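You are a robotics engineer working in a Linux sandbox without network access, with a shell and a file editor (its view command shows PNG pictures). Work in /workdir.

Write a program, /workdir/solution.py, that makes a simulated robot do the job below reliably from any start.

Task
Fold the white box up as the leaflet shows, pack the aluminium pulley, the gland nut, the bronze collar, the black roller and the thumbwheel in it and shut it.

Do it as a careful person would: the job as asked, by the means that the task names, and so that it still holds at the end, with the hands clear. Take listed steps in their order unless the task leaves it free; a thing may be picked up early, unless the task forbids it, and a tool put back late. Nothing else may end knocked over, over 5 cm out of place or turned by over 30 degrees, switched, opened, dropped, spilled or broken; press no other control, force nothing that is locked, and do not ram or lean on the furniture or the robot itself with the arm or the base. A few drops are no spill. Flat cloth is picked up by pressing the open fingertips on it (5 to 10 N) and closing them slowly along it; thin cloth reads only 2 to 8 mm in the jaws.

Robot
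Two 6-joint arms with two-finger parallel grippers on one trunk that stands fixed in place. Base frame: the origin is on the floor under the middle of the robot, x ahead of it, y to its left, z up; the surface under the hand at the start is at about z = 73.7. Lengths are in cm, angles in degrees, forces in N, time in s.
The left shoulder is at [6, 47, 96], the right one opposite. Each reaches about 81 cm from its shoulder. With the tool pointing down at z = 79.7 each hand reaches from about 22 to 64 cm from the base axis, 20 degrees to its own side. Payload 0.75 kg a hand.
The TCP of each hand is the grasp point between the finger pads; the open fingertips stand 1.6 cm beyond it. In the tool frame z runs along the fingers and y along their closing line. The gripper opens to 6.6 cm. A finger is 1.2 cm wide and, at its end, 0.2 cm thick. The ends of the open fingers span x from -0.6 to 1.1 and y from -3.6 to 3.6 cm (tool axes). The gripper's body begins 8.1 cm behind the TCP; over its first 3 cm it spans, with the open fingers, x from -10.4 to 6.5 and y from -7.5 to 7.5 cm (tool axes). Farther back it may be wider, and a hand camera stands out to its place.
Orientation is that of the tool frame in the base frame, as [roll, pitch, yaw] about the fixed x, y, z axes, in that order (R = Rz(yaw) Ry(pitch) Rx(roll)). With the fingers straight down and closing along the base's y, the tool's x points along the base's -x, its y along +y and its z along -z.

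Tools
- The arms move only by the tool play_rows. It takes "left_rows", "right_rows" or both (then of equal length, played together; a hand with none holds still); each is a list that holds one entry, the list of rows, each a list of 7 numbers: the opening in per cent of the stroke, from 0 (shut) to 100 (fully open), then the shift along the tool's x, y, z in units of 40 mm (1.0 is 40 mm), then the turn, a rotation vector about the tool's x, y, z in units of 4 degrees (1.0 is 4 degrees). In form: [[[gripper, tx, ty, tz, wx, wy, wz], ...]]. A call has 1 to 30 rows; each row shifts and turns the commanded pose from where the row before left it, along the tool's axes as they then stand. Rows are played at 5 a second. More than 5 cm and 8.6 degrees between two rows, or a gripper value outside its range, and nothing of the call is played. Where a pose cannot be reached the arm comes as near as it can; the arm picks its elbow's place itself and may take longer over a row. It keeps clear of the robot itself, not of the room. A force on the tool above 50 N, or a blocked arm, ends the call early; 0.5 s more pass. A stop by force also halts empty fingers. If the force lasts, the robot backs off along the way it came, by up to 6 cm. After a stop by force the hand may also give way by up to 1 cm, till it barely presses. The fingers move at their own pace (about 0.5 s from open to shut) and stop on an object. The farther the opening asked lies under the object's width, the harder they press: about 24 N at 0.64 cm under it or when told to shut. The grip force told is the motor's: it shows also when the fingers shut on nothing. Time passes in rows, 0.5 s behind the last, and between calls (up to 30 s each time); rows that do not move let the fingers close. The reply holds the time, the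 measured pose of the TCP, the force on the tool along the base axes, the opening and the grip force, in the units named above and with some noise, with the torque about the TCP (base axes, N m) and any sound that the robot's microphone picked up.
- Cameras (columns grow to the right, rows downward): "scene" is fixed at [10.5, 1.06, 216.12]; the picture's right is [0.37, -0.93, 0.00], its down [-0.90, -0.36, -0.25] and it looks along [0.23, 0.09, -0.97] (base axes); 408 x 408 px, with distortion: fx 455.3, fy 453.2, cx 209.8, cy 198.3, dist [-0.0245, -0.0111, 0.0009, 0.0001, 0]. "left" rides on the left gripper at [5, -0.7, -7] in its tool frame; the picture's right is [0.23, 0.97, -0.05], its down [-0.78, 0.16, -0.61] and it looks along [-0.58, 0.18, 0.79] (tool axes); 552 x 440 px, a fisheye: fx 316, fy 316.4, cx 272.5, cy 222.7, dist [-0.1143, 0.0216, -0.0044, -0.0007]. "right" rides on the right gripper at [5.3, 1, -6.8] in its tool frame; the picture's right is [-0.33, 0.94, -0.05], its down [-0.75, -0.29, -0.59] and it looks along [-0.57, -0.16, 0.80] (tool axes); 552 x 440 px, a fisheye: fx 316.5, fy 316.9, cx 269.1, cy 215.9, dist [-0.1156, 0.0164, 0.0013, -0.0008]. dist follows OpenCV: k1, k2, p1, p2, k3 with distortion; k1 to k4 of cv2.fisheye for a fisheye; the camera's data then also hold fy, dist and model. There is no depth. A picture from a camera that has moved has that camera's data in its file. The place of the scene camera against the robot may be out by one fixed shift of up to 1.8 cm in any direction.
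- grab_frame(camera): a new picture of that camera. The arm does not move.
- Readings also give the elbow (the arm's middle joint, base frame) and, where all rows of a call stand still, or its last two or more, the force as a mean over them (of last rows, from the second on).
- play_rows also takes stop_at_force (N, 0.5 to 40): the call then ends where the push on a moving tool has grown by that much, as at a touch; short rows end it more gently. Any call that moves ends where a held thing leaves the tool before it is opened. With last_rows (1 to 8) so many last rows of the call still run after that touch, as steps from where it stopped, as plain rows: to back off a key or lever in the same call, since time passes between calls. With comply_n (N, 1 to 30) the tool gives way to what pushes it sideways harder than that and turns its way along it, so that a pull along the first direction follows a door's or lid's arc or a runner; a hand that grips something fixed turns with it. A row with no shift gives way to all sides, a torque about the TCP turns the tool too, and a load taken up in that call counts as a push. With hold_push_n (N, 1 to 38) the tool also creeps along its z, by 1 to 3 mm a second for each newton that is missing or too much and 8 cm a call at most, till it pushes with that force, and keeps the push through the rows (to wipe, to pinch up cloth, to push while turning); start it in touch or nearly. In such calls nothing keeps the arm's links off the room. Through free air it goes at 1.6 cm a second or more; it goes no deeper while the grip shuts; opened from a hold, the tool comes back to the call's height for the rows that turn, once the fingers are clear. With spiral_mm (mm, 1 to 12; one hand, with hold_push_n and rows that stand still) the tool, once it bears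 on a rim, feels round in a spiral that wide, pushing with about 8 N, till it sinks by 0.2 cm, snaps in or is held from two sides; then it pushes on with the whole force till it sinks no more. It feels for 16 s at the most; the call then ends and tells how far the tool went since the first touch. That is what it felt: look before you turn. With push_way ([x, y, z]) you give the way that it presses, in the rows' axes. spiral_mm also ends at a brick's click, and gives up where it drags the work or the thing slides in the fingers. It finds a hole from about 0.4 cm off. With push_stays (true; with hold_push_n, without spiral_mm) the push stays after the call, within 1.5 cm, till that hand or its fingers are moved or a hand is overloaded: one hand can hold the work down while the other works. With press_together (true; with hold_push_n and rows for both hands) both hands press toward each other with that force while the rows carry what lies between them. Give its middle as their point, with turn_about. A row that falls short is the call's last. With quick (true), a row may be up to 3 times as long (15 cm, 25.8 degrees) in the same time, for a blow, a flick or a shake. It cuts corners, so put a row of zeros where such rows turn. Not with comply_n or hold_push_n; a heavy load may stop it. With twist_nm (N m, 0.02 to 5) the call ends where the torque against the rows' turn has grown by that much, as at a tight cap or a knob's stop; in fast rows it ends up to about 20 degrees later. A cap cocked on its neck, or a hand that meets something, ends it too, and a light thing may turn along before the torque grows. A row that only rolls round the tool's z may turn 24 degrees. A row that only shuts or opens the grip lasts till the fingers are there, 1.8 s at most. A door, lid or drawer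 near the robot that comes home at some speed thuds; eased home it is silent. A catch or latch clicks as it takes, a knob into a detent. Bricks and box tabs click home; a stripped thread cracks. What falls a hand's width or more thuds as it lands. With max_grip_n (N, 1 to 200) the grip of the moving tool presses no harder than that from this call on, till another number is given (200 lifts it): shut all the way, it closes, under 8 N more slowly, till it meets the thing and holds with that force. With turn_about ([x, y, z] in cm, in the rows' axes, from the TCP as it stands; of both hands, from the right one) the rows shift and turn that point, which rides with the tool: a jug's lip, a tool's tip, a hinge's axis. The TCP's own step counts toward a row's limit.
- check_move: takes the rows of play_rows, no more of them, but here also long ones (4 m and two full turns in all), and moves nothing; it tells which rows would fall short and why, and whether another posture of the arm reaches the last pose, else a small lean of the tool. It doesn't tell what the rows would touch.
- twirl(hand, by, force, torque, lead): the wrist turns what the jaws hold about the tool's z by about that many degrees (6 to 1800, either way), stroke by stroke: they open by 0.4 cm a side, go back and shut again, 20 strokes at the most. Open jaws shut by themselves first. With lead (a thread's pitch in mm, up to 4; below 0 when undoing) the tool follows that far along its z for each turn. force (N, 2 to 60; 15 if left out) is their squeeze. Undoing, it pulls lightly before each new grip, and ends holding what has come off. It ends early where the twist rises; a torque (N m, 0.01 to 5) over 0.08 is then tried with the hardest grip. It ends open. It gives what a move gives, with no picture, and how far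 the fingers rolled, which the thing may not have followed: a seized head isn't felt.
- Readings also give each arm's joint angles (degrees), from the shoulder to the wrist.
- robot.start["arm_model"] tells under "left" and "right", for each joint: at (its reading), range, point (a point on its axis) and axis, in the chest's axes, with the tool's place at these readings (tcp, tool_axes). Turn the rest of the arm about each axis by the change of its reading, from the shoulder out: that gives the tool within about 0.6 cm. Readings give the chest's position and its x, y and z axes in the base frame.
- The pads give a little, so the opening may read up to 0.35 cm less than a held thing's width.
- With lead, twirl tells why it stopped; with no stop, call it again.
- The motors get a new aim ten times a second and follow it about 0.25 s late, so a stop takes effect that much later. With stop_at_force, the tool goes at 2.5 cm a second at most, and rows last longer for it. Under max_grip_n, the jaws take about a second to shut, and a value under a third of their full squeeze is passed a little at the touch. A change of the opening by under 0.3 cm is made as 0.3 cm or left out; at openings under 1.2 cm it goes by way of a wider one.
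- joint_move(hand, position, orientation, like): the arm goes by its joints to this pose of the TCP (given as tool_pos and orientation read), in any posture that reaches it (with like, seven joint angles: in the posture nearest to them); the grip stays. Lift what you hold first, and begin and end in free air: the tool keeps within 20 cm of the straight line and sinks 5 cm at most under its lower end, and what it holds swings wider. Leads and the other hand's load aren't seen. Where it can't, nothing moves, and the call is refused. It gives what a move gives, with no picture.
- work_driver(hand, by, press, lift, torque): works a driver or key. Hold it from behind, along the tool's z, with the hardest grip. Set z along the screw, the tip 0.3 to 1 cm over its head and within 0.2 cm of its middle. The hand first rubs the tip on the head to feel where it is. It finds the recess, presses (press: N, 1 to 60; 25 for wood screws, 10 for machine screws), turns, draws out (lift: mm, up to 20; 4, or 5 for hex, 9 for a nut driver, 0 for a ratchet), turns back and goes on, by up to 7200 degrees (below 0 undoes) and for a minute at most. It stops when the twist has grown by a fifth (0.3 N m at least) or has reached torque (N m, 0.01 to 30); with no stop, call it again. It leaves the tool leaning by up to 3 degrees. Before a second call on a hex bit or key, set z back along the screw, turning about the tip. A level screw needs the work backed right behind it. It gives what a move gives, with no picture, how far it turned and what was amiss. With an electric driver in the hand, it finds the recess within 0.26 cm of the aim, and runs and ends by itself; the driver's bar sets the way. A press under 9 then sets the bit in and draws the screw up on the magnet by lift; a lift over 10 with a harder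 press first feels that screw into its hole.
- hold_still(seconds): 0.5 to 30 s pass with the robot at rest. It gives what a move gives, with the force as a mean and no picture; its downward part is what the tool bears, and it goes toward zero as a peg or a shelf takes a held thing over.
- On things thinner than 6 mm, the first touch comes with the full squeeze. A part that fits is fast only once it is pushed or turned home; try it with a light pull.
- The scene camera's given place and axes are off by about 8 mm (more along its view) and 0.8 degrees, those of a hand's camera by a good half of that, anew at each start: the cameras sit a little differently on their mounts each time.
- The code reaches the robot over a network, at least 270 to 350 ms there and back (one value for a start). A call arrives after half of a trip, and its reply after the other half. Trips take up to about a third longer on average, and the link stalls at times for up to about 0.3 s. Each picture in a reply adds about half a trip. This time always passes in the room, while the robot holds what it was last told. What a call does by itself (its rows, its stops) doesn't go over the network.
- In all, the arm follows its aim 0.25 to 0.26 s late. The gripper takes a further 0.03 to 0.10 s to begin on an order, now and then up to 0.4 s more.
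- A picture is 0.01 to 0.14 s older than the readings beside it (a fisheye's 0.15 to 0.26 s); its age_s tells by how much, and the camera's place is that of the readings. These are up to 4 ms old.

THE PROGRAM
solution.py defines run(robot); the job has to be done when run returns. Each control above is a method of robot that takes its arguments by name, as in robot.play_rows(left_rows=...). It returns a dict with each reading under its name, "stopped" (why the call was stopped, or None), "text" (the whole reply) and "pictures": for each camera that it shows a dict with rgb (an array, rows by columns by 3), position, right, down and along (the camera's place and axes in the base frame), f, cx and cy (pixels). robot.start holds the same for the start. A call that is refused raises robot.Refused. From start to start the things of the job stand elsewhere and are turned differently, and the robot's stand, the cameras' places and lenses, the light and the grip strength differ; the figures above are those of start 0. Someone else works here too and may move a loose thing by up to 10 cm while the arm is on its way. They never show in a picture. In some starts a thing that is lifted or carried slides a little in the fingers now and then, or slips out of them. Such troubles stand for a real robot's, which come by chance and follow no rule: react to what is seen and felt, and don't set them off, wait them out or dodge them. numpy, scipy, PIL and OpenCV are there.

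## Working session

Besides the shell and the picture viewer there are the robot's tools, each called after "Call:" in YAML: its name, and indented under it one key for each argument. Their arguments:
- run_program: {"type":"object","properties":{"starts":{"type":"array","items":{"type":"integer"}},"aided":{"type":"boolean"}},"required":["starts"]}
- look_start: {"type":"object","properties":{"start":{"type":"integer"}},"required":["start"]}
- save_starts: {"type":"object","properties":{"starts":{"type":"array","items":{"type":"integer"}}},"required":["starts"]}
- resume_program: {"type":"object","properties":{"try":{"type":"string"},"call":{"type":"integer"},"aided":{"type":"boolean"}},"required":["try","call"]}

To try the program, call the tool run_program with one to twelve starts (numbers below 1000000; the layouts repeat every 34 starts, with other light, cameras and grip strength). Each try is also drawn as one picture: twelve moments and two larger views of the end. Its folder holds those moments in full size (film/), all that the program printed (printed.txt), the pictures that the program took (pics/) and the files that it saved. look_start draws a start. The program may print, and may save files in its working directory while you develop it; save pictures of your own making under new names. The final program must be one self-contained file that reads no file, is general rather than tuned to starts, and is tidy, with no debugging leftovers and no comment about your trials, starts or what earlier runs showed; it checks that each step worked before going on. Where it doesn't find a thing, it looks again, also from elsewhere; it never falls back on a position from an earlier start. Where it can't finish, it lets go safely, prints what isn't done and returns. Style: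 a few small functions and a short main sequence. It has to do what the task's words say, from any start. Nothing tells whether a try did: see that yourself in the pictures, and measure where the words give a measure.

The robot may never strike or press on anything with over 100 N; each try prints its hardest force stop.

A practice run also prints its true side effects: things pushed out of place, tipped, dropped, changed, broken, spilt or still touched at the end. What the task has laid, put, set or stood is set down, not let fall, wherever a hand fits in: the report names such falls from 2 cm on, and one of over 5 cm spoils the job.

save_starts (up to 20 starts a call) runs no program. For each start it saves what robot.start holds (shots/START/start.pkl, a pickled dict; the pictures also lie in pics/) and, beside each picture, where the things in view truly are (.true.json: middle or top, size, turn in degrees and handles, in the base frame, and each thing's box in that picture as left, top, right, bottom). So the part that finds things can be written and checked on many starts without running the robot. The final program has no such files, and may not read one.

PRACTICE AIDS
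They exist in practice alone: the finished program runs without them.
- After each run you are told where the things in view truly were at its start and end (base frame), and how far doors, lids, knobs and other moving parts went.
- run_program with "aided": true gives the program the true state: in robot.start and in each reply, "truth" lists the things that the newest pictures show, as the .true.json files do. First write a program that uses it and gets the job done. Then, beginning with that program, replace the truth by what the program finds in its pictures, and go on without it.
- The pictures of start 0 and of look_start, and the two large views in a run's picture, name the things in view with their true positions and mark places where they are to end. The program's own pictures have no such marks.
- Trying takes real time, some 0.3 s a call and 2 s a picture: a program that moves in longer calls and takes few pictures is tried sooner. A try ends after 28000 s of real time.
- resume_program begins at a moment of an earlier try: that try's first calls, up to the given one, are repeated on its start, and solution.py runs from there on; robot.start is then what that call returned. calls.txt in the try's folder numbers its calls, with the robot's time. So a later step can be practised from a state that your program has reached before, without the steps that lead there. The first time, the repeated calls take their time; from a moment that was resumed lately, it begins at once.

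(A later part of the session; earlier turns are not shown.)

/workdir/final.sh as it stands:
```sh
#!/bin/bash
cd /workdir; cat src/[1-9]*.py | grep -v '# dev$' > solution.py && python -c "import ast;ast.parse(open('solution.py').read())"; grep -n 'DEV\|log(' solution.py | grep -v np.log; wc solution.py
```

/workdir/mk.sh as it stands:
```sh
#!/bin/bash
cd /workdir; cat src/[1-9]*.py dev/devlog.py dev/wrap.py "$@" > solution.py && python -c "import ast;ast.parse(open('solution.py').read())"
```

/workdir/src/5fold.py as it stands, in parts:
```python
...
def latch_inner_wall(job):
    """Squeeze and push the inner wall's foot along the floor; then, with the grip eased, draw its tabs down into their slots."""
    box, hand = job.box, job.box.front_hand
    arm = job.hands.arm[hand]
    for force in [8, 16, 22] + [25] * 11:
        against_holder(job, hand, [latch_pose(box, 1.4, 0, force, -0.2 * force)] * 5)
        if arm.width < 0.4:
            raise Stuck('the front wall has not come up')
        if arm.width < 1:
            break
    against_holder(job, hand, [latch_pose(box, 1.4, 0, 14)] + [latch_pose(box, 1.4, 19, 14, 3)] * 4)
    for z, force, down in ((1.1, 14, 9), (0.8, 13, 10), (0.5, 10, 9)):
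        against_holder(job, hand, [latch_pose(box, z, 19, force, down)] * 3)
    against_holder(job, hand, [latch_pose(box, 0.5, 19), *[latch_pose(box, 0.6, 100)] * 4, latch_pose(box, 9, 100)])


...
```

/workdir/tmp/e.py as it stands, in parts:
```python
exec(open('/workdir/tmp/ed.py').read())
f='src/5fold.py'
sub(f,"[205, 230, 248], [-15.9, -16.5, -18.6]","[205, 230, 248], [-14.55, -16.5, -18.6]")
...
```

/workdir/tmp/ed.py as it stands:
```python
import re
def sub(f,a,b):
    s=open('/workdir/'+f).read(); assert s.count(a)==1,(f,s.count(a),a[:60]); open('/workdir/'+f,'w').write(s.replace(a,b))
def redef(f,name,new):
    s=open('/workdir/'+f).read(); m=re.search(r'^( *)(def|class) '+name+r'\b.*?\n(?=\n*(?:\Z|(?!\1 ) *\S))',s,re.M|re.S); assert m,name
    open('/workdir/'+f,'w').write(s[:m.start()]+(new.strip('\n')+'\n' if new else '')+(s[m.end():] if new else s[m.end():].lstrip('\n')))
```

```bash
cd /workdir && cat > tmp/e1.py <<'E'
from ed import *
sub('src/5fold.py','[25] * 11:','[25] * 18:')
E
cd tmp && python e1.py; cd ..; ./final.sh; cp -r src bak/src_073; cp solution.py bak/solution_073.py; diff bak/solution_067.py solution.py
```

```text
 1526  9656 73547 solution.py
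1172c1172
<     for force in (8, 16, 22, 25, 25, 25):
---
>     for force in [8, 16, 22] + [25] * 18:
1191,1198c1191,1198
<     clicks = job.hands.clicks
<     if clicks and job.box.fold['front wall'] > 78:
<         return
<     stand_front_wall(job, attempt)
<     push_round(job, job.box.front_hand, functools.partial(roll_pose, job.box), [115, 132, 141, 146, 150], 11)
<     latch_inner_wall(job)
<     job.hands.follow(job.box.front_hand, seating_path(job.box))
<     if job.hands.clicks == clicks:
---
>     hands, hand = job.hands, job.box.front_hand
>     if not hands.clicks or job.box.fold['front wall'] < 78:
>         hands.clicks = 0
>         stand_front_wall(job, attempt)
>         push_round(job, hand, functools.partial(roll_pose, job.box), [115, 132, 141, 146, 150], 11)
>         latch_inner_wall(job)
>     hands.follow(hand, seating_path(job.box))
>     if not hands.clicks:
1334c1334,1335
< ATTEMPTS = 5
---
> # Each new attempt at a fold presses a little harder, up to the hardest one.
> ATTEMPTS, HARDEST_ATTEMPT = 7, 4
1501c1502
<         step.work(job, step.name, attempt)
---
>         step.work(job, step.name, min(attempt, HARDEST_ATTEMPT))
```

Call:
run_program:
  starts: [170,171,172,173,174,175,176,177,178,191,202,203]

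```text
start 170: the program ran to its end; ended at 1317 s after 610 calls; force stops 0; side effects: none; picture: runs/073_start170/film.png
truly, at the start (base frame, cm): white box middle [41.6, 4.1, 73.8], turned 7.0 degrees; aluminium pulley middle [50.1, -24.2, 74.6], turned -140.0 degrees; white box inside top [41.6, 4.3, 74.0], turned 7.0 degrees; gland nut middle [44.2, -33.2, 74.6], turned 104.0 degrees; bronze collar middle [39.8, 51.4, 74.7], turned -133.0 degrees; black roller middle [59.6, -29.4, 74.6], turned 151.0 degrees; thumbwheel middle [25.9, 40.6, 74.5], turned 42.0 degrees; white box inner wall middle [43.7, -12.2, 73.8], turned to -0.0 degrees (shut 90.0, open 0.0); white box wall top middle [43.3, -9.4, 73.8], turned to -0.0 degrees (shut 90.0, open 0.0); white box front wall middle [43.0, -6.5, 73.8], turned to -0.0 degrees (shut 90.0, open 0.0); white box left front ear middle [30.4, -8.1, 73.8], turned to -0.0 degrees (shut 90.0, open 0.0); white box back wall middle [40.3, 14.8, 73.8], turned to -0.0 degrees (shut 90.0, open 0.0); white box lid middle [39.0, 24.9, 73.8], turned to 0.0 degrees (shut 90.0, open 0.0); white box left lid wing middle [27.4, 23.8, 73.8], turned to 0.0 degrees (shut 90.0, open 0.0); white box left back ear middle [27.7, 13.1, 73.8], turned to 0.0 degrees (shut 90.0, open 0.0); white box lid flap middle [37.8, 34.6, 73.8], turned to 0.0 degrees (shut 90.0, open 0.0)
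truly, at the end (base frame, cm): white box middle [34.3, 2.7, 73.8], turned -7.0 degrees; white box inside top [34.3, 2.9, 74.0], turned -7.0 degrees; white box back wall middle [35.3, 10.9, 76.4], turned to 89.7 degrees (shut 90.0, open 0.0)
truly, parts that move: white box inner wall turns from 90 (shut) to 0 (open) degrees: -0 at the start, -0 to 109.8 on the way, 92.4 at the end; white box wall top turns from 90 (shut) to 0 (open) degrees: -0 at the start, -0.2 to 97.2 on the way, 86.8 at the end; white box front wall turns from 90 (shut) to 0 (open) degrees: -0 at the start, -3.4 to 90.5 on the way, 89.4 at the end; white box left front ear turns from 90 (shut) to 0 (open) degrees: -0 at the start, -77 to 159.4 on the way, 89.6 at the end; white box back wall turns from 90 (shut) to 0 (open) degrees: -0 at the start, -0.8 to 90.5 on the way, 89.7 at the end; white box lid turns from 90 (shut) to 0 (open) degrees: 0 at the start, -0.1 to 92.8 on the way, 92.8 at the end; white box left lid wing turns from 90 (shut) to 0 (open) degrees: 0 at the start, 0 to 154.3 on the way, 90.5 at the end; white box left back ear turns from 90 (shut) to 0 (open) degrees: 0 at the start, -77 to 160.9 on the way, 89.6 at the end

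start 171: the program ran to its end; ended at 2029 s after 1198 calls; force stops 0; side effects: sample bush was dropped, not set down; bronze collar was let fall 12 cm into its place; picture: runs/073_start171/film.png
truly, at the start (base frame, cm): white box middle [33.2, -3.9, 74.5], turned -13.0 degrees; aluminium pulley middle [40.1, -33.7, 75.3], turned -158.0 degrees; white box inside top [33.2, -3.7, 74.7], turned -13.0 degrees; gland nut middle [49.2, -28.3, 75.3], turned -8.0 degrees; bronze collar middle [55.6, 10.9, 75.4], turned -72.0 degrees; black roller middle [58.1, 31.0, 75.3], turned -152.0 degrees; thumbwheel middle [54.0, -35.7, 75.2], turned 60.0 degrees; white box right front ear middle [43.1, -17.3, 74.5], turned to -0.0 degrees (shut 90.0, open 0.0); white box inner wall middle [29.4, -19.9, 74.5], turned to -0.0 degrees (shut 90.0, open 0.0); white box wall top middle [30.0, -17.1, 74.5], turned to -0.0 degrees (shut 90.0, open 0.0); white box front wall middle [30.7, -14.3, 74.5], turned to -0.0 degrees (shut 90.0, open 0.0); white box right side middle [45.6, -6.8, 74.5], turned to 0.0 degrees (shut 90.0, open 0.0); white box left back ear middle [23.3, 9.5, 74.5], turned to 0.0 degrees (shut 90.0, open 0.0); white box back wall middle [35.7, 6.6, 74.5], turned to -0.0 degrees (shut 90.0, open 0.0); white box left side middle [20.8, -0.9, 74.5], turned to 0.0 degrees (shut 90.0, open 0.0); white box left lid wing middle [26.8, 19.5, 74.5], turned to 0.0 degrees (shut 90.0, open 0.0)
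truly, at the end (base frame, cm): white box middle [34.0, 2.3, 74.5], turned 0.0 degrees; aluminium pulley middle [29.9, -1.0, 75.6], turned -56.0 degrees; white box inside top [34.0, 2.5, 74.7], turned 0.0 degrees; gland nut middle [29.2, 6.2, 75.6], turned 59.0 degrees; bronze collar middle [44.6, 13.9, 76.2], turned -82.0 degrees; black roller middle [57.7, 44.5, 75.3], turned -138.0 degrees; thumbwheel middle [54.0, -35.7, 75.2], turned 60.0 degrees; white box lid flap middle [34.1, 29.7, 82.1], turned to 73.1 degrees (shut 90.0, open 0.0); white box left lid wing middle [24.4, 22.4, 79.2], turned to 90.5 degrees (shut 90.0, open 0.0); white box lid middle [34.1, 22.7, 77.2], turned to 20.6 degrees (shut 90.0, open 0.0); white box right lid wing middle [43.9, 22.3, 79.2], turned to 86.9 degrees (shut 90.0, open 0.0); white box left back ear middle [26.7, 10.4, 77.1], turned to 85.4 degrees (shut 90.0, open 0.0); white box back wall middle [34.0, 13.0, 74.5], turned to 0.1 degrees (shut 90.0, open 0.0)
truly, parts that move: white box right front ear turns from 90 (shut) to 0 (open) degrees: -0 at the start, -27.9 to 158.9 on the way, 89.6 at the end; white box inner wall turns from 90 (shut) to 0 (open) degrees: -0 at the start, -0 to 109.8 on the way, 88.7 at the end; white box wall top turns from 90 (shut) to 0 (open) degrees: -0 at the start, -0.2 to 97.6 on the way, 90.5 at the end; white box front wall turns from 90 (shut) to 0 (open) degrees: -0 at the start, -0.6 to 90.6 on the way, 89.4 at the end; white box right side turns from 90 (shut) to 0 (open) degrees: 0 at the start, 0 to 146.6 on the way, 89.9 at the end; white box left back ear turns from 90 (shut) to 0 (open) degrees: 0 at the start, -74.2 to 159.6 on the way, 85.4 at the end; white box back wall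 turns from 90 (shut) to 0 (open) degrees: -0 at the start, -2 to 37.5 on the way, 0.1 at the end; white box left side turns from 90 (shut) to 0 (open) degrees: 0 at the start, 0 to 160 on the way, 90.1 at the end
Stopped because the bronze collar is not to be seen. Not folded, packed or shut: bronze collar, black roller, thumbwheel, lid.

start 172: the program ran to its end; ended at 987 s after 499 calls; force stops 6, the hardest at 50 N; side effects: none; picture: runs/073_start172/film.png
truly, at the start (base frame, cm): white box middle [43.5, -9.0, 73.6], turned 3.0 degrees; aluminium pulley middle [35.1, 35.2, 74.3], turned -86.0 degrees; white box inside top [43.5, -8.8, 73.7], turned 3.0 degrees; gland nut middle [46.6, -33.7, 74.3], turned 94.0 degrees; bronze collar middle [60.1, 27.3, 74.4], turned 71.0 degrees; black roller middle [39.0, -37.5, 74.3], turned 106.0 degrees; thumbwheel middle [32.3, -27.4, 74.3], turned 126.0 degrees; white box left back ear middle [30.2, 0.9, 73.6], turned to 0.0 degrees (shut 90.0, open 0.0); white box left lid wing middle [30.6, 11.5, 73.6], turned to 0.0 degrees (shut 90.0, open 0.0); white box back wall middle [42.9, 1.7, 73.6], turned to -0.0 degrees (shut 90.0, open 0.0); white box lid middle [42.3, 11.9, 73.6], turned to 0.0 degrees (shut 90.0, open 0.0); white box left side middle [30.8, -9.7, 73.6], turned to 0.0 degrees (shut 90.0, open 0.0); white box inner wall middle [44.5, -25.4, 73.6], turned to -0.0 degrees (shut 90.0, open 0.0); white box wall top middle [44.3, -22.6, 73.6], turned to -0.0 degrees (shut 90.0, open 0.0); white box lid flap middle [41.7, 21.6, 73.6], turned to 0.0 degrees (shut 90.0, open 0.0); white box front wall middle [44.1, -19.7, 73.6], turned to -0.0 degrees (shut 90.0, open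 0.0)
truly, at the end (base frame, cm): white box middle [36.9, -3.1, 73.6], turned 16.0 degrees; aluminium pulley middle [53.3, 44.7, 74.3], turned -37.0 degrees; white box inside top [36.8, -2.9, 73.7], turned 16.0 degrees; gland nut middle [46.3, -41.7, 74.3], turned 55.0 degrees; bronze collar middle [60.1, 27.3, 74.4], turned 71.0 degrees; black roller middle [39.0, -37.5, 74.3], turned 106.0 degrees; thumbwheel middle [30.3, -40.0, 74.3], turned 136.0 degrees; white box lid flap middle [28.2, 26.3, 73.6], turned to 0.2 degrees (shut 90.0, open 0.0); white box lid middle [31.0, 17.0, 73.6], turned to 0.0 degrees (shut 90.0, open 0.0); white box right lid wing middle [42.1, 20.6, 73.6], turned to 0.1 degrees (shut 90.0, open 0.0); white box wall top middle [40.1, -14.0, 77.9], turned to 32.7 degrees (shut 90.0, open 0.0); white box inner wall middle [39.4, -11.7, 79.0], turned to 77.5 degrees (shut 90.0, open 0.0); white box left front ear middle [32.3, -12.7, 76.0], turned to 88.6 degrees (shut 90.0, open 0.0); white box left lid wing middle [19.7, 14.0, 73.6], turned to 0.1 degrees (shut 90.0, open 0.0); white box front wall middle [39.6, -12.4, 75.6], turned to 52.2 degrees (shut 90.0, open 0.0)
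truly, parts that move: white box left back ear turns from 90 (shut) to 0 (open) degrees: 0 at the start, -77.2 to 159.8 on the way, 85 at the end; white box left lid wing turns from 90 (shut) to 0 (open) degrees: 0 at the start, 0 to 0.1 on the way, 0.1 at the end; white box back wall turns from 90 (shut) to 0 (open) degrees: -0 at the start, -3.2 to 1 on the way, -0 at the end; white box lid turns from 90 (shut) to 0 (open) degrees: 0 at the start, 0 to 2.9 on the way, 0 at the end; white box left side turns from 90 (shut) to 0 (open) degrees: 0 at the start, 0 to 160.8 on the way, 91.9 at the end; white box inner wall turns from 90 (shut) to 0 (open) degrees: -0 at the start, -0 to 134.1 on the way, 77.5 at the end; white box wall top turns from 90 (shut) to 0 (open) degrees: -0 at the start, -0.2 to 60 on the way, 32.7 at the end; white box lid flap turns from 90 (shut) to 0 (open) degrees: 0 at the start, 0 to 0.2 on the way, 0.2 at the end
Stopped because stopped in row 3 (right hand): the force on the tool passed its limit at 50 N (the readings are from after the stop); the commanded pose is now the measured one. Not folded, packed or shut: front wall, back wall, far wing, near wing, flap, aluminium pulley, gland nut, bronze collar, black roller, thumbwheel, lid.

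start 173: the program ran to its end; ended at 1317 s after 615 calls; force stops 0; side effects: none; picture: runs/073_start173/film.png
truly, at the start (base frame, cm): white box middle [43.1, -11.1, 74.4], turned -12.0 degrees; aluminium pulley middle [46.3, -41.5, 75.2], turned 131.0 degrees; white box inside top [43.1, -11.0, 74.6], turned -12.0 degrees; gland nut middle [39.3, -45.7, 75.2], turned -118.0 degrees; bronze collar middle [65.8, -35.8, 75.3], turned -6.0 degrees; black roller middle [36.2, 22.5, 75.2], turned 140.0 degrees; thumbwheel middle [52.8, 24.6, 75.1], turned 123.0 degrees; white box left back ear middle [32.8, 1.9, 74.4], turned to 0.0 degrees (shut 90.0, open 0.0); white box left lid wing middle [35.9, 12.0, 74.4], turned to 0.0 degrees (shut 90.0, open 0.0); white box back wall middle [45.3, -0.6, 74.4], turned to -0.0 degrees (shut 90.0, open 0.0); white box lid middle [47.3, 9.4, 74.4], turned to 0.0 degrees (shut 90.0, open 0.0); white box left side middle [30.6, -8.6, 74.4], turned to 0.0 degrees (shut 90.0, open 0.0); white box inner wall middle [39.8, -27.3, 74.4], turned to -0.0 degrees (shut 90.0, open 0.0); white box wall top middle [40.4, -24.5, 74.4], turned to -0.0 degrees (shut 90.0, open 0.0); white box left front ear middle [28.5, -19.1, 74.4], turned to -0.0 degrees (shut 90.0, open 0.0); white box front wall middle [41.0, -21.7, 74.4], turned to -0.0 degrees (shut 90.0, open 0.0)
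truly, at the end (base frame, cm): white box inside top [37.8, 3.0, 74.6], turned 0.0 degrees; white box back wall middle [37.8, 11.1, 77.0], turned to 87.7 degrees (shut 90.0, open 0.0)
truly, parts that move: white box left back ear turns from 90 (shut) to 0 (open) degrees: 0 at the start, -74.6 to 160.6 on the way, 89.5 at the end; white box left lid wing turns from 90 (shut) to 0 (open) degrees: 0 at the start, 0 to 156.7 on the way, 91.7 at the end; white box back wall turns from 90 (shut) to 0 (open) degrees: -0 at the start, -2.2 to 90.5 on the way, 87.7 at the end; white box lid turns from 90 (shut) to 0 (open) degrees: 0 at the start, 0 to 94.8 on the way, 94.8 at the end; white box left side turns from 90 (shut) to 0 (open) degrees: 0 at the start, 0 to 160 on the way, 90 at the end; white box inner wall turns from 90 (shut) to 0 (open) degrees: -0 at the start, -0 to 110.4 on the way, 89 at the end; white box wall top turns from 90 (shut) to 0 (open) degrees: -0 at the start, -0.2 to 97.4 on the way, 90.2 at the end; white box left front ear turns from 90 (shut) to 0 (open) degrees: -0 at the start, -74.7 to 159.9 on the way, 89.6 at the end

start 174: the program ran to its end; ended at 1312 s after 607 calls; force stops 0; side effects: none; picture: runs/073_start174/film.png
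truly, at the start (base frame, cm): white box middle [46.2, -4.8, 73.2], turned 2.0 degrees; aluminium pulley middle [39.5, -33.7, 73.9], turned -105.0 degrees; white box inside top [46.2, -4.6, 73.3], turned 2.0 degrees; gland nut middle [44.6, 39.0, 73.9], turned 45.0 degrees; bronze collar middle [55.7, -25.5, 74.0], turned -89.0 degrees; black roller middle [27.8, 40.8, 73.9], turned 75.0 degrees; thumbwheel middle [66.2, -30.1, 73.9], turned 169.0 degrees; white box left front ear middle [33.9, -16.0, 73.2], turned to -0.0 degrees (shut 90.0, open 0.0); white box wall top middle [46.7, -18.4, 73.2], turned to -0.0 degrees (shut 90.0, open 0.0); white box inner wall middle [46.8, -21.2, 73.2], turned to -0.0 degrees (shut 90.0, open 0.0); white box front wall middle [46.6, -15.5, 73.2], turned to -0.0 degrees (shut 90.0, open 0.0); white box left side middle [33.5, -5.3, 73.2], turned to 0.0 degrees (shut 90.0, open 0.0); white box left back ear middle [33.1, 5.4, 73.2], turned to 0.0 degrees (shut 90.0, open 0.0); white box left lid wing middle [33.7, 16.0, 73.2], turned to 0.0 degrees (shut 90.0, open 0.0); white box right front ear middle [59.3, -15.0, 73.2], turned to -0.0 degrees (shut 90.0, open 0.0); white box back wall middle [45.8, 6.0, 73.2], turned to -0.0 degrees (shut 90.0, open 0.0)
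truly, at the end (base frame, cm): white box middle [33.3, 0.9, 73.2], turned 1.0 degrees; white box inside top [33.3, 1.0, 73.3], turned 1.0 degrees
truly, parts that move: white box left front ear turns from 90 (shut) to 0 (open) degrees: -0 at the start, -76 to 160.8 on the way, 89.6 at the end; white box wall top turns from 90 (shut) to 0 (open) degrees: -0 at the start, -0.1 to 98.4 on the way, 89.8 at the end; white box inner wall turns from 90 (shut) to 0 (open) degrees: -0 at the start, -0 to 110.1 on the way, 89.4 at the end; white box front wall turns from 90 (shut) to 0 (open) degrees: -0 at the start, -2.8 to 90.5 on the way, 89.4 at the end; white box left side turns from 90 (shut) to 0 (open) degrees: 0 at the start, 0 to 160.4 on the way, 90.7 at the end; white box left back ear turns from 90 (shut) to 0 (open) degrees: 0 at the start, -76 to 159.6 on the way, 89.5 at the end; white box left lid wing turns from 90 (shut) to 0 (open) degrees: 0 at the start, 0 to 154.1 on the way, 90.4 at the end; white box right front ear turns from 90 (shut) to 0 (open) degrees: -0 at the start, -75.5 to 160.2 on the way, 89.6 at the end

start 175: the program ran to its end; ended at 1256 s after 599 calls; force stops 0; side effects: none; picture: runs/073_start175/film.png
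truly, at the start (base frame, cm): white box middle [44.8, 9.7, 73.8], turned 41.0 degrees; aluminium pulley middle [44.2, -32.3, 74.6], turned -116.0 degrees; white box inside top [44.7, 9.8, 74.0], turned 41.0 degrees; gland nut middle [61.1, 39.1, 74.6], turned 17.0 degrees; bronze collar middle [34.8, -21.5, 74.7], turned -132.0 degrees; black roller middle [53.9, 30.7, 74.6], turned -44.0 degrees; thumbwheel middle [62.3, -18.6, 74.5], turned 67.0 degrees; white box back wall middle [37.7, 17.8, 73.8], turned to -0.0 degrees (shut 90.0, open 0.0); white box lid middle [31.0, 25.4, 73.8], turned to -0.0 degrees (shut 90.0, open 0.0); white box left back ear middle [28.2, 9.3, 73.8], turned to 0.0 degrees (shut 90.0, open 0.0); white box right back ear middle [47.3, 26.1, 73.8], turned to 0.0 degrees (shut 90.0, open 0.0); white box left side middle [35.3, 1.3, 73.8], turned to 0.0 degrees (shut 90.0, open 0.0); white box right side middle [54.4, 18.1, 73.8], turned to 0.0 degrees (shut 90.0, open 0.0); white box left lid wing middle [22.0, 18.0, 73.8], turned to 0.0 degrees (shut 90.0, open 0.0); white box right lid wing middle [39.6, 33.4, 73.8], turned to 0.0 degrees (shut 90.0, open 0.0); white box front wall middle [51.9, 1.7, 73.8], turned to -0.0 degrees (shut 90.0, open 0.0)
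truly, at the end (base frame, cm): white box middle [37.2, 3.0, 73.8], turned 0.0 degrees; white box inside top [37.2, 3.2, 74.0], turned 0.0 degrees; white box left back ear middle [30.0, 10.9, 76.4], turned to 89.5 degrees (shut 90.0, open 0.0); white box back wall middle [37.3, 11.3, 76.4], turned to 87.7 degrees (shut 90.0, open 0.0)
truly, parts that move: white box back wall turns from 90 (shut) to 0 (open) degrees: -0 at the start, -1.7 to 90.5 on the way, 87.7 at the end; white box lid turns from 90 (shut) to 0 (open) degrees: -0 at the start, -0.1 to 94.8 on the way, 94.8 at the end; white box left back ear turns from 90 (shut) to 0 (open) degrees: 0 at the start, -76.3 to 163 on the way, 89.5 at the end; white box right back ear turns from 90 (shut) to 0 (open) degrees: 0 at the start, -74.9 to 159.1 on the way, 89.5 at the end; white box left side turns from 90 (shut) to 0 (open) degrees: 0 at the start, 0 to 160.5 on the way, 90 at the end; white box right side turns from 90 (shut) to 0 (open) degrees: 0 at the start, 0 to 160.3 on the way, 89.7 at the end; white box left lid wing turns from 90 (shut) to 0 (open) degrees: 0 at the start, 0 to 155.1 on the way, 90.8 at the end; white box right lid wing turns from 90 (shut) to 0 (open) degrees: 0 at the start, 0 to 155 on the way, 90.7 at the end

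start 176: the program ran to its end; ended at 1631 s after 778 calls; force stops 3, the hardest at 50 N; side effects: none; picture: runs/073_start176/film.png
truly, at the start (base frame, cm): white box middle [45.9, -7.3, 75.0], turned -13.0 degrees; aluminium pulley middle [49.5, 29.7, 75.8], turned -162.0 degrees; white box inside top [45.9, -7.1, 75.2], turned -13.0 degrees; gland nut middle [67.1, 29.7, 75.8], turned -14.0 degrees; bronze collar middle [51.9, -31.8, 75.9], turned 11.0 degrees; black roller middle [43.7, -30.3, 75.8], turned -121.0 degrees; thumbwheel middle [35.3, -26.8, 75.7], turned 153.0 degrees; white box inner wall middle [42.3, -23.4, 75.0], turned to -0.0 degrees (shut 90.0, open 0.0); white box wall top middle [42.9, -20.6, 75.0], turned to -0.0 degrees (shut 90.0, open 0.0); white box front wall middle [43.5, -17.8, 75.0], turned to -0.0 degrees (shut 90.0, open 0.0); white box left back ear middle [35.8, 5.9, 75.0], turned to 0.0 degrees (shut 90.0, open 0.0); white box right front ear middle [55.9, -20.6, 75.0], turned to -0.0 degrees (shut 90.0, open 0.0); white box left side middle [33.4, -4.6, 75.0], turned to 0.0 degrees (shut 90.0, open 0.0); white box left lid wing middle [39.1, 16.0, 75.0], turned to 0.0 degrees (shut 90.0, open 0.0); white box left front ear middle [31.1, -15.1, 75.0], turned to -0.0 degrees (shut 90.0, open 0.0); white box back wall middle [48.2, 3.2, 75.0], turned to -0.0 degrees (shut 90.0, open 0.0)
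truly, at the end (base frame, cm): white box inside top [40.6, 1.2, 75.2], turned -4.0 degrees
truly, parts that move: white box inner wall turns from 90 (shut) to 0 (open) degrees: -0 at the start, -0 to 110.2 on the way, 90.9 at the end; white box wall top turns from 90 (shut) to 0 (open) degrees: -0 at the start, -0.1 to 93.8 on the way, 88.3 at the end; white box front wall turns from 90 (shut) to 0 (open) degrees: -0 at the start, -2 to 90.7 on the way, 89.4 at the end; white box left back ear turns from 90 (shut) to 0 (open) degrees: 0 at the start, -78.9 to 162.1 on the way, 89.5 at the end; white box right front ear turns from 90 (shut) to 0 (open) degrees: -0 at the start, -74.5 to 159.5 on the way, 89.6 at the end; white box left side turns from 90 (shut) to 0 (open) degrees: 0 at the start, 0 to 161.4 on the way, 90.8 at the end; white box left lid wing turns from 90 (shut) to 0 (open) degrees: 0 at the start, 0 to 154.2 on the way, 90.3 at the end; white box left front ear turns from 90 (shut) to 0 (open) degrees: -0 at the start, -78.9 to 160.3 on the way, 89.6 at the end

start 177: the program ran to its end; ended at 1374 s after 638 calls; force stops 0; side effects: none; picture: runs/073_start177/film.png
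truly, at the start (base frame, cm): white box middle [46.7, -8.4, 75.0], turned 19.0 degrees; aluminium pulley middle [40.4, -39.7, 75.8], turned 108.0 degrees; white box inside top [46.6, -8.2, 75.2], turned 19.0 degrees; gland nut middle [63.0, -30.2, 75.8], turned -42.0 degrees; bronze collar middle [52.4, 31.1, 75.9], turned -17.0 degrees; black roller middle [40.5, -30.4, 75.8], turned -128.0 degrees; thumbwheel middle [49.7, 36.7, 75.7], turned 90.0 degrees; white box left front ear middle [38.2, -22.7, 75.0], turned to -0.0 degrees (shut 90.0, open 0.0); white box lid middle [39.7, 11.4, 75.0], turned to 0.0 degrees (shut 90.0, open 0.0); white box left lid wing middle [28.6, 7.8, 75.0], turned to 0.0 degrees (shut 90.0, open 0.0); white box lid flap middle [36.5, 20.6, 75.0], turned to 0.0 degrees (shut 90.0, open 0.0); white box back wall middle [43.1, 1.7, 75.0], turned to -0.0 degrees (shut 90.0, open 0.0); white box left side middle [34.7, -12.6, 75.0], turned to 0.0 degrees (shut 90.0, open 0.0); white box left back ear middle [31.1, -2.5, 75.0], turned to 0.0 degrees (shut 90.0, open 0.0); white box front wall middle [50.2, -18.5, 75.0], turned to -0.0 degrees (shut 90.0, open 0.0); white box wall top middle [51.2, -21.2, 75.0], turned to -0.0 degrees (shut 90.0, open 0.0)
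truly, at the end (base frame, cm): white box middle [38.1, 2.0, 75.0], turned -3.0 degrees; white box inside top [38.1, 2.2, 75.2], turned -3.0 degrees; white box back wall middle [38.6, 10.3, 77.6], turned to 87.6 degrees (shut 90.0, open 0.0)
truly, parts that move: white box left front ear turns from 90 (shut) to 0 (open) degrees: -0 at the start, -77.5 to 160.2 on the way, 89.6 at the end; white box lid turns from 90 (shut) to 0 (open) degrees: 0 at the start, 0 to 94.2 on the way, 93.9 at the end; white box left lid wing turns from 90 (shut) to 0 (open) degrees: 0 at the start, 0 to 153.6 on the way, 88.2 at the end; white box lid flap turns from 90 (shut) to 0 (open) degrees: 0 at the start, -26.6 to 125.4 on the way, 85.8 at the end; white box back wall turns from 90 (shut) to 0 (open) degrees: -0 at the start, -1.8 to 90.5 on the way, 87.6 at the end; white box left side turns from 90 (shut) to 0 (open) degrees: 0 at the start, 0 to 160.9 on the way, 90 at the end; white box left back ear turns from 90 (shut) to 0 (open) degrees: 0 at the start, -77.5 to 159.2 on the way, 89.5 at the end; white box front wall turns from 90 (shut) to 0 (open) degrees: -0 at the start, -4.2 to 90.5 on the way, 89.4 at the end

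start 178: the program ran to its end; ended at 1280 s after 617 calls; force stops 0; side effects: none; picture: runs/073_start178/film.png
truly, at the start (base frame, cm): white box middle [42.7, 7.3, 74.7], turned -13.0 degrees; aluminium pulley middle [47.4, 45.8, 75.5], turned -64.0 degrees; white box inside top [42.8, 7.5, 74.9], turned -13.0 degrees; gland nut middle [45.3, -24.3, 75.5], turned -122.0 degrees; bronze collar middle [59.8, 39.2, 75.6], turned -95.0 degrees; black roller middle [30.6, -29.8, 75.5], turned 140.0 degrees; thumbwheel middle [35.3, -17.7, 75.4], turned -39.0 degrees; white box left back ear middle [32.7, 20.5, 74.7], turned to 0.0 degrees (shut 90.0, open 0.0); white box left side middle [30.3, 10.1, 74.7], turned to 0.0 degrees (shut 90.0, open 0.0); white box inner wall middle [39.0, -8.7, 74.7], turned to -0.0 degrees (shut 90.0, open 0.0); white box back wall middle [45.1, 17.8, 74.7], turned to -0.0 degrees (shut 90.0, open 0.0); white box wall top middle [39.7, -6.0, 74.7], turned to -0.0 degrees (shut 90.0, open 0.0); white box left lid wing middle [36.1, 30.6, 74.7], turned to 0.0 degrees (shut 90.0, open 0.0); white box front wall middle [40.3, -3.2, 74.7], turned to -0.0 degrees (shut 90.0, open 0.0); white box left front ear middle [27.9, -0.3, 74.7], turned to -0.0 degrees (shut 90.0, open 0.0); white box lid middle [47.4, 27.7, 74.7], turned to 0.0 degrees (shut 90.0, open 0.0)
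truly, at the end (base frame, cm): white box middle [34.8, 2.3, 74.7], turned -4.0 degrees; white box inside top [34.8, 2.4, 74.9], turned -4.0 degrees; white box back wall middle [35.3, 10.5, 77.3], turned to 87.7 degrees (shut 90.0, open 0.0)
truly, parts that move: white box left back ear turns from 90 (shut) to 0 (open) degrees: 0 at the start, -77.5 to 159.4 on the way, 89.5 at the end; white box left side turns from 90 (shut) to 0 (open) degrees: 0 at the start, 0 to 160.6 on the way, 90.1 at the end; white box inner wall turns from 90 (shut) to 0 (open) degrees: -0 at the start, -0 to 110.1 on the way, 88.4 at the end; white box back wall turns from 90 (shut) to 0 (open) degrees: -0 at the start, -2.7 to 90.5 on the way, 87.7 at the end; white box wall top turns from 90 (shut) to 0 (open) degrees: -0 at the start, -0.2 to 97.5 on the way, 90.8 at the end; white box left lid wing turns from 90 (shut) to 0 (open) degrees: 0 at the start, 0 to 155.6 on the way, 91 at the end; white box front wall turns from 90 (shut) to 0 (open) degrees: -0 at the start, -2.7 to 91 on the way, 89.4 at the end; white box left front ear turns from 90 (shut) to 0 (open) degrees: -0 at the start, -77.6 to 159.4 on the way, 89.6 at the end

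start 191: the program ran to its end; ended at 1584 s after 744 calls; force stops 0; side effects: none; picture: runs/073_start191/film.png
truly, at the start (base frame, cm): white box middle [48.3, -3.2, 74.0], turned 3.0 degrees; aluminium pulley middle [47.0, -43.4, 74.7], turned -100.0 degrees; white box inside top [48.3, -3.1, 74.1], turned 3.0 degrees; gland nut middle [57.5, 41.1, 74.7], turned -35.0 degrees; bronze collar middle [65.6, 23.6, 74.8], turned -36.0 degrees; black roller middle [39.5, -35.5, 74.7], turned -171.0 degrees; thumbwheel middle [58.2, -42.9, 74.7], turned 22.0 degrees; white box left back ear middle [35.1, 6.8, 74.0], turned to 0.0 degrees (shut 90.0, open 0.0); white box left lid wing middle [35.6, 17.4, 74.0], turned to 0.0 degrees (shut 90.0, open 0.0); white box back wall middle [47.8, 7.5, 74.0], turned to -0.0 degrees (shut 90.0, open 0.0); white box left side middle [35.6, -3.9, 74.0], turned to 0.0 degrees (shut 90.0, open 0.0); white box lid middle [47.3, 17.7, 74.0], turned to 0.0 degrees (shut 90.0, open 0.0); white box lid flap middle [46.8, 27.4, 74.0], turned to 0.0 degrees (shut 90.0, open 0.0); white box left front ear middle [36.2, -14.6, 74.0], turned to -0.0 degrees (shut 90.0, open 0.0); white box inner wall middle [49.2, -19.7, 74.0], turned to -0.0 degrees (shut 90.0, open 0.0); white box wall top middle [49.0, -16.8, 74.0], turned to -0.0 degrees (shut 90.0, open 0.0)
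truly, at the end (base frame, cm): white box inside top [43.3, 0.9, 74.1], turned 1.0 degrees
truly, parts that move: white box left back ear turns from 90 (shut) to 0 (open) degrees: 0 at the start, -75.9 to 160.5 on the way, 89.5 at the end; white box left lid wing turns from 90 (shut) to 0 (open) degrees: 0 at the start, 0 to 155.7 on the way, 91.1 at the end; white box back wall turns from 90 (shut) to 0 (open) degrees: -0 at the start, -2.2 to 90.5 on the way, 87.7 at the end; white box left side turns from 90 (shut) to 0 (open) degrees: 0 at the start, -0.1 to 160.3 on the way, 90.2 at the end; white box lid turns from 90 (shut) to 0 (open) degrees: 0 at the start, -0.1 to 94.8 on the way, 94.8 at the end; white box lid flap turns from 90 (shut) to 0 (open) degrees: 0 at the start, -26.8 to 125.3 on the way, 85 at the end; white box left front ear turns from 90 (shut) to 0 (open) degrees: -0 at the start, -75.9 to 160.3 on the way, 89.6 at the end; white box inner wall turns from 90 (shut) to 0 (open) degrees: -0 at the start, -0 to 110.2 on the way, 90 at the end

start 202: the program ran to its end; ended at 1382 s after 650 calls; force stops 0; side effects: none; picture: runs/073_start202/film.png
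truly, at the start (base frame, cm): white box middle [44.4, 8.6, 74.2], turned 16.0 degrees; aluminium pulley middle [42.2, -21.2, 74.9], turned -144.0 degrees; white box inside top [44.3, 8.8, 74.3], turned 16.0 degrees; gland nut middle [60.3, 32.2, 74.9], turned -13.0 degrees; bronze collar middle [27.7, -11.3, 75.0], turned -39.0 degrees; black roller middle [40.8, 47.7, 74.9], turned 113.0 degrees; thumbwheel middle [56.1, -10.6, 74.9], turned 125.0 degrees; white box left front ear middle [35.0, -5.1, 74.2], turned to -0.0 degrees (shut 90.0, open 0.0); white box lid middle [38.8, 28.8, 74.2], turned to -0.0 degrees (shut 90.0, open 0.0); white box left lid wing middle [27.4, 26.0, 74.2], turned to 0.0 degrees (shut 90.0, open 0.0); white box back wall middle [41.5, 19.0, 74.2], turned to -0.0 degrees (shut 90.0, open 0.0); white box left back ear middle [29.3, 15.5, 74.2], turned to 0.0 degrees (shut 90.0, open 0.0); white box left side middle [32.1, 5.2, 74.2], turned to 0.0 degrees (shut 90.0, open 0.0); white box wall top middle [48.0, -4.5, 74.2], turned to -0.0 degrees (shut 90.0, open 0.0); white box inner wall middle [48.8, -7.2, 74.2], turned to -0.0 degrees (shut 90.0, open 0.0); white box front wall middle [47.2, -1.7, 74.2], turned to -0.0 degrees (shut 90.0, open 0.0)
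truly, at the end (base frame, cm): white box middle [35.0, 2.5, 74.2], turned -9.0 degrees; white box inside top [35.1, 2.7, 74.3], turned -9.0 degrees; white box left back ear middle [29.1, 11.4, 76.7], turned to 89.5 degrees (shut 90.0, open 0.0); white box back wall middle [36.4, 10.7, 76.7], turned to 87.7 degrees (shut 90.0, open 0.0)
truly, parts that move: white box left front ear turns from 90 (shut) to 0 (open) degrees: -0 at the start, -75.1 to 158.2 on the way, 89.6 at the end; white box lid turns from 90 (shut) to 0 (open) degrees: -0 at the start, -0.1 to 94.8 on the way, 94.8 at the end; white box left lid wing turns from 90 (shut) to 0 (open) degrees: 0 at the start, 0 to 155.3 on the way, 90.4 at the end; white box back wall turns from 90 (shut) to 0 (open) degrees: -0 at the start, -1.9 to 90.5 on the way, 87.7 at the end; white box left back ear turns from 90 (shut) to 0 (open) degrees: 0 at the start, -75.1 to 159.5 on the way, 89.5 at the end; white box left side turns from 90 (shut) to 0 (open) degrees: 0 at the start, 0 to 160 on the way, 90 at the end; white box wall top turns from 90 (shut) to 0 (open) degrees: -0 at the start, -0.2 to 97.3 on the way, 90.9 at the end; white box inner wall turns from 90 (shut) to 0 (open) degrees: -0 at the start, -0 to 110.3 on the way, 88.3 at the end

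start 203: the program ran to its end; ended at 1259 s after 621 calls; force stops 0; side effects: none; picture: runs/073_start203/film.png
truly, at the start (base frame, cm): white box middle [36.2, -4.0, 73.9], turned -14.0 degrees; aluminium pulley middle [41.4, 38.1, 74.6], turned 138.0 degrees; white box inside top [36.2, -3.8, 74.0], turned -14.0 degrees; gland nut middle [23.5, 44.4, 74.6], turned 172.0 degrees; bronze collar middle [31.3, -27.0, 74.7], turned -46.0 degrees; black roller middle [54.8, -20.8, 74.6], turned -105.0 degrees; thumbwheel middle [45.8, -26.6, 74.6], turned 16.0 degrees; white box lid middle [41.3, 16.3, 73.9], turned to 0.0 degrees (shut 90.0, open 0.0); white box left lid wing middle [30.1, 19.5, 73.9], turned to 0.0 degrees (shut 90.0, open 0.0); white box wall top middle [32.9, -17.2, 73.9], turned to -0.0 degrees (shut 90.0, open 0.0); white box front wall middle [33.6, -14.4, 73.9], turned to -0.0 degrees (shut 90.0, open 0.0); white box inner wall middle [32.2, -20.0, 73.9], turned to -0.0 degrees (shut 90.0, open 0.0); white box lid flap middle [43.7, 25.7, 73.9], turned to 0.0 degrees (shut 90.0, open 0.0); white box right front ear middle [45.9, -17.5, 73.9], turned to -0.0 degrees (shut 90.0, open 0.0); white box back wall middle [38.8, 6.4, 73.9], turned to -0.0 degrees (shut 90.0, open 0.0); white box left back ear middle [26.5, 9.4, 73.9], turned to 0.0 degrees (shut 90.0, open 0.0)
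truly, at the end (base frame, cm): white box inside top [34.1, 2.0, 74.0], turned -4.0 degrees
truly, parts that move: white box lid turns from 90 (shut) to 0 (open) degrees: 0 at the start, -0.1 to 94.8 on the way, 94.8 at the end; white box left lid wing turns from 90 (shut) to 0 (open) degrees: 0 at the start, 0 to 154.4 on the way, 88.8 at the end; white box wall top turns from 90 (shut) to 0 (open) degrees: -0 at the start, -0.2 to 97.7 on the way, 88.6 at the end; white box front wall turns from 90 (shut) to 0 (open) degrees: -0 at the start, -1.8 to 90.6 on the way, 89.4 at the end; white box inner wall turns from 90 (shut) to 0 (open) degrees: -0 at the start, -0 to 110.9 on the way, 90.5 at the end; white box lid flap turns from 90 (shut) to 0 (open) degrees: 0 at the start, -35.2 to 125.8 on the way, 84.9 at the end; white box right front ear turns from 90 (shut) to 0 (open) degrees: -0 at the start, -75.2 to 158.7 on the way, 89.6 at the end; white box back wall turns from 90 (shut) to 0 (open) degrees: -0 at the start, -2.6 to 90.5 on the way, 87.7 at the end
```

```bash
cd /workdir; for s in 171 172 176; do echo == $s; awk '{k=substr($4,1,1); if(k==p){n++}else{ if(p=="p"&&n>2) printf "p%d@%d(%d) ",n,c,t; n=1;p=k;c=$1;t=$2}} END{print ""}' runs/073_start$s/calls.txt; done
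```

```text
== 171
p5@81(129) p11@93(158) p15@122(220) p5@151(279) p3@158(298) p12@175(334) p5@203(395) p5@224(445) p3@241(488) p5@259(525) p3@276(567) p5@293(604) p42@314(654) p3@367(761) p10@385(797) p5@412(870) p5@434(928) p5@456(985) p6@476(1032) p7@495(1068) p4@515(1108) 
== 172
p5@81(128) p3@89(148) p13@107(183) p5@134(236) p5@144(257) p3@151(276) p12@169(313) p5@197(371) p5@218(421) p3@235(462) p5@253(497) p3@270(539) p5@288(575) p36@309(625) p7@363(731) p7@388(778) p7@413(827) p8@438(874) p7@464(923) p7@489(970) 
== 176
p5@80(129) p5@90(151) p5@100(173) p5@110(195) p3@118(215) p3@132(242) p3@146(269) p14@164(304) p3@189(358) p15@207(395) p5@238(459) p5@259(509) p3@276(551) p5@294(587) p3@311(629) p5@328(665) p32@349(715) p9@399(813) p8@426(865) p15@452(916) p3@478(971) p10@496(1007) p3@518(1070) p5@536(1106) p3@553(1153) p5@571(1190) p3@588(1237) p5@606(1274) p3@623(1319) p7@639(1350) p7@659(1389) p7@679(1429) p7@699(1469) p7@719(1508) p3@736(1546) p14@754(1587) 
```

View /workdir/runs/073_start171/film.png

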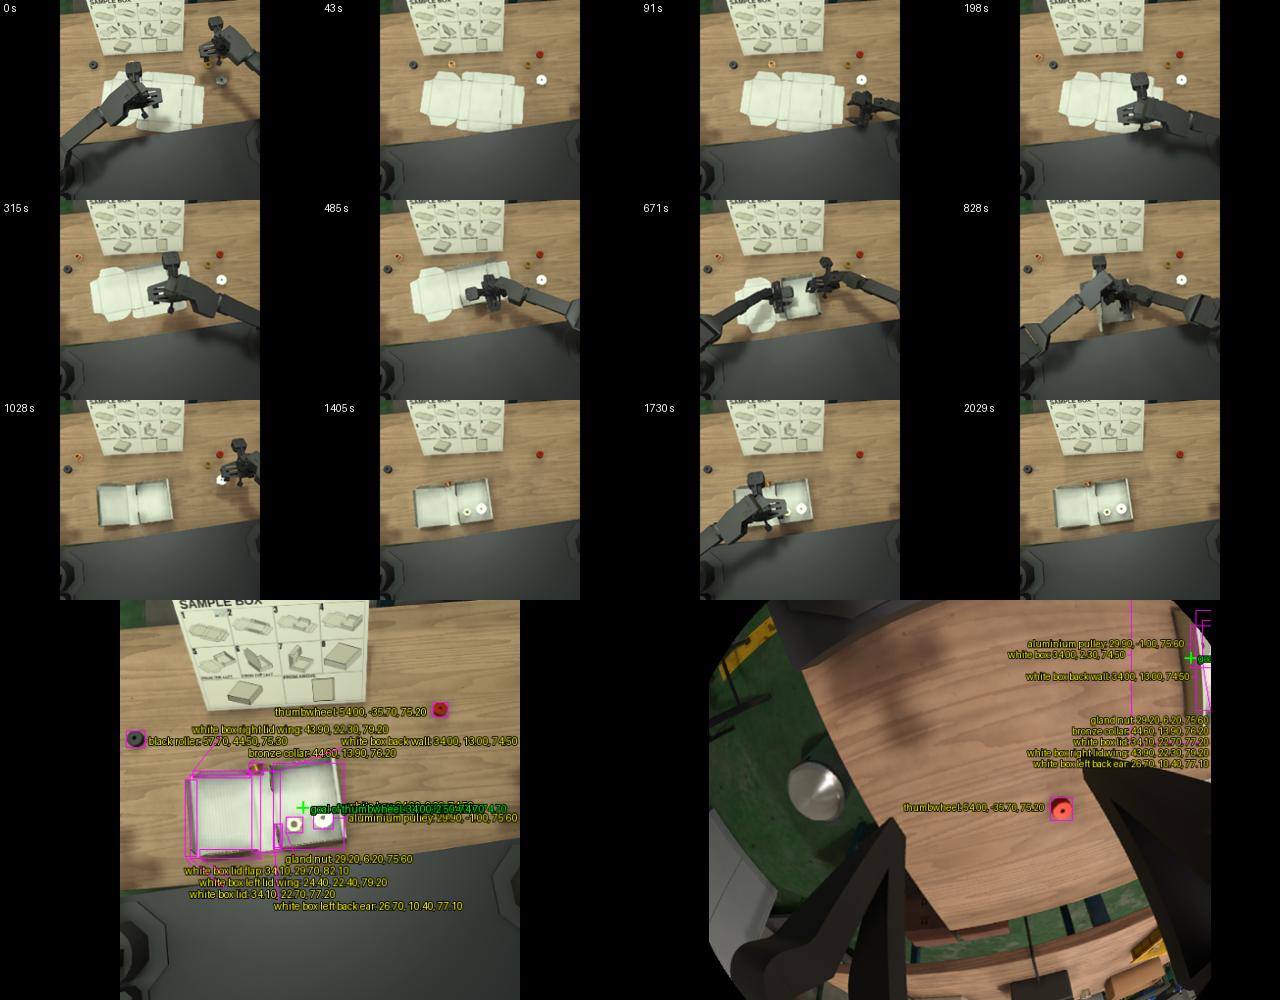

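```bash
cd /workdir && sed -n '508,526p' runs/073_start171/calls.txt | tr '\n' ';'; ./mk.sh; wc -l solution.py
```

```text
508 1097.7 s play_rows;509 1098.1 s grab_frame;510 1100.6 s joint_move;511 1103.0 s joint_move;512 1104.6 s play_rows;513 1104.9 s grab_frame;514 1106.8 s joint_move;515 1108.8 s play_rows;516 1110.9 s play_rows;517 1117.8 s play_rows;518 1119.7 s play_rows;519 1121.0 s joint_move;520 1123.0 s joint_move;521 1125.1 s joint_move;522 1126.6 s play_rows;523 1127.0 s grab_frame;524 1129.3 s joint_move;525 1131.6 s joint_move;526 1133.1 s play_rows;1652 solution.py
```

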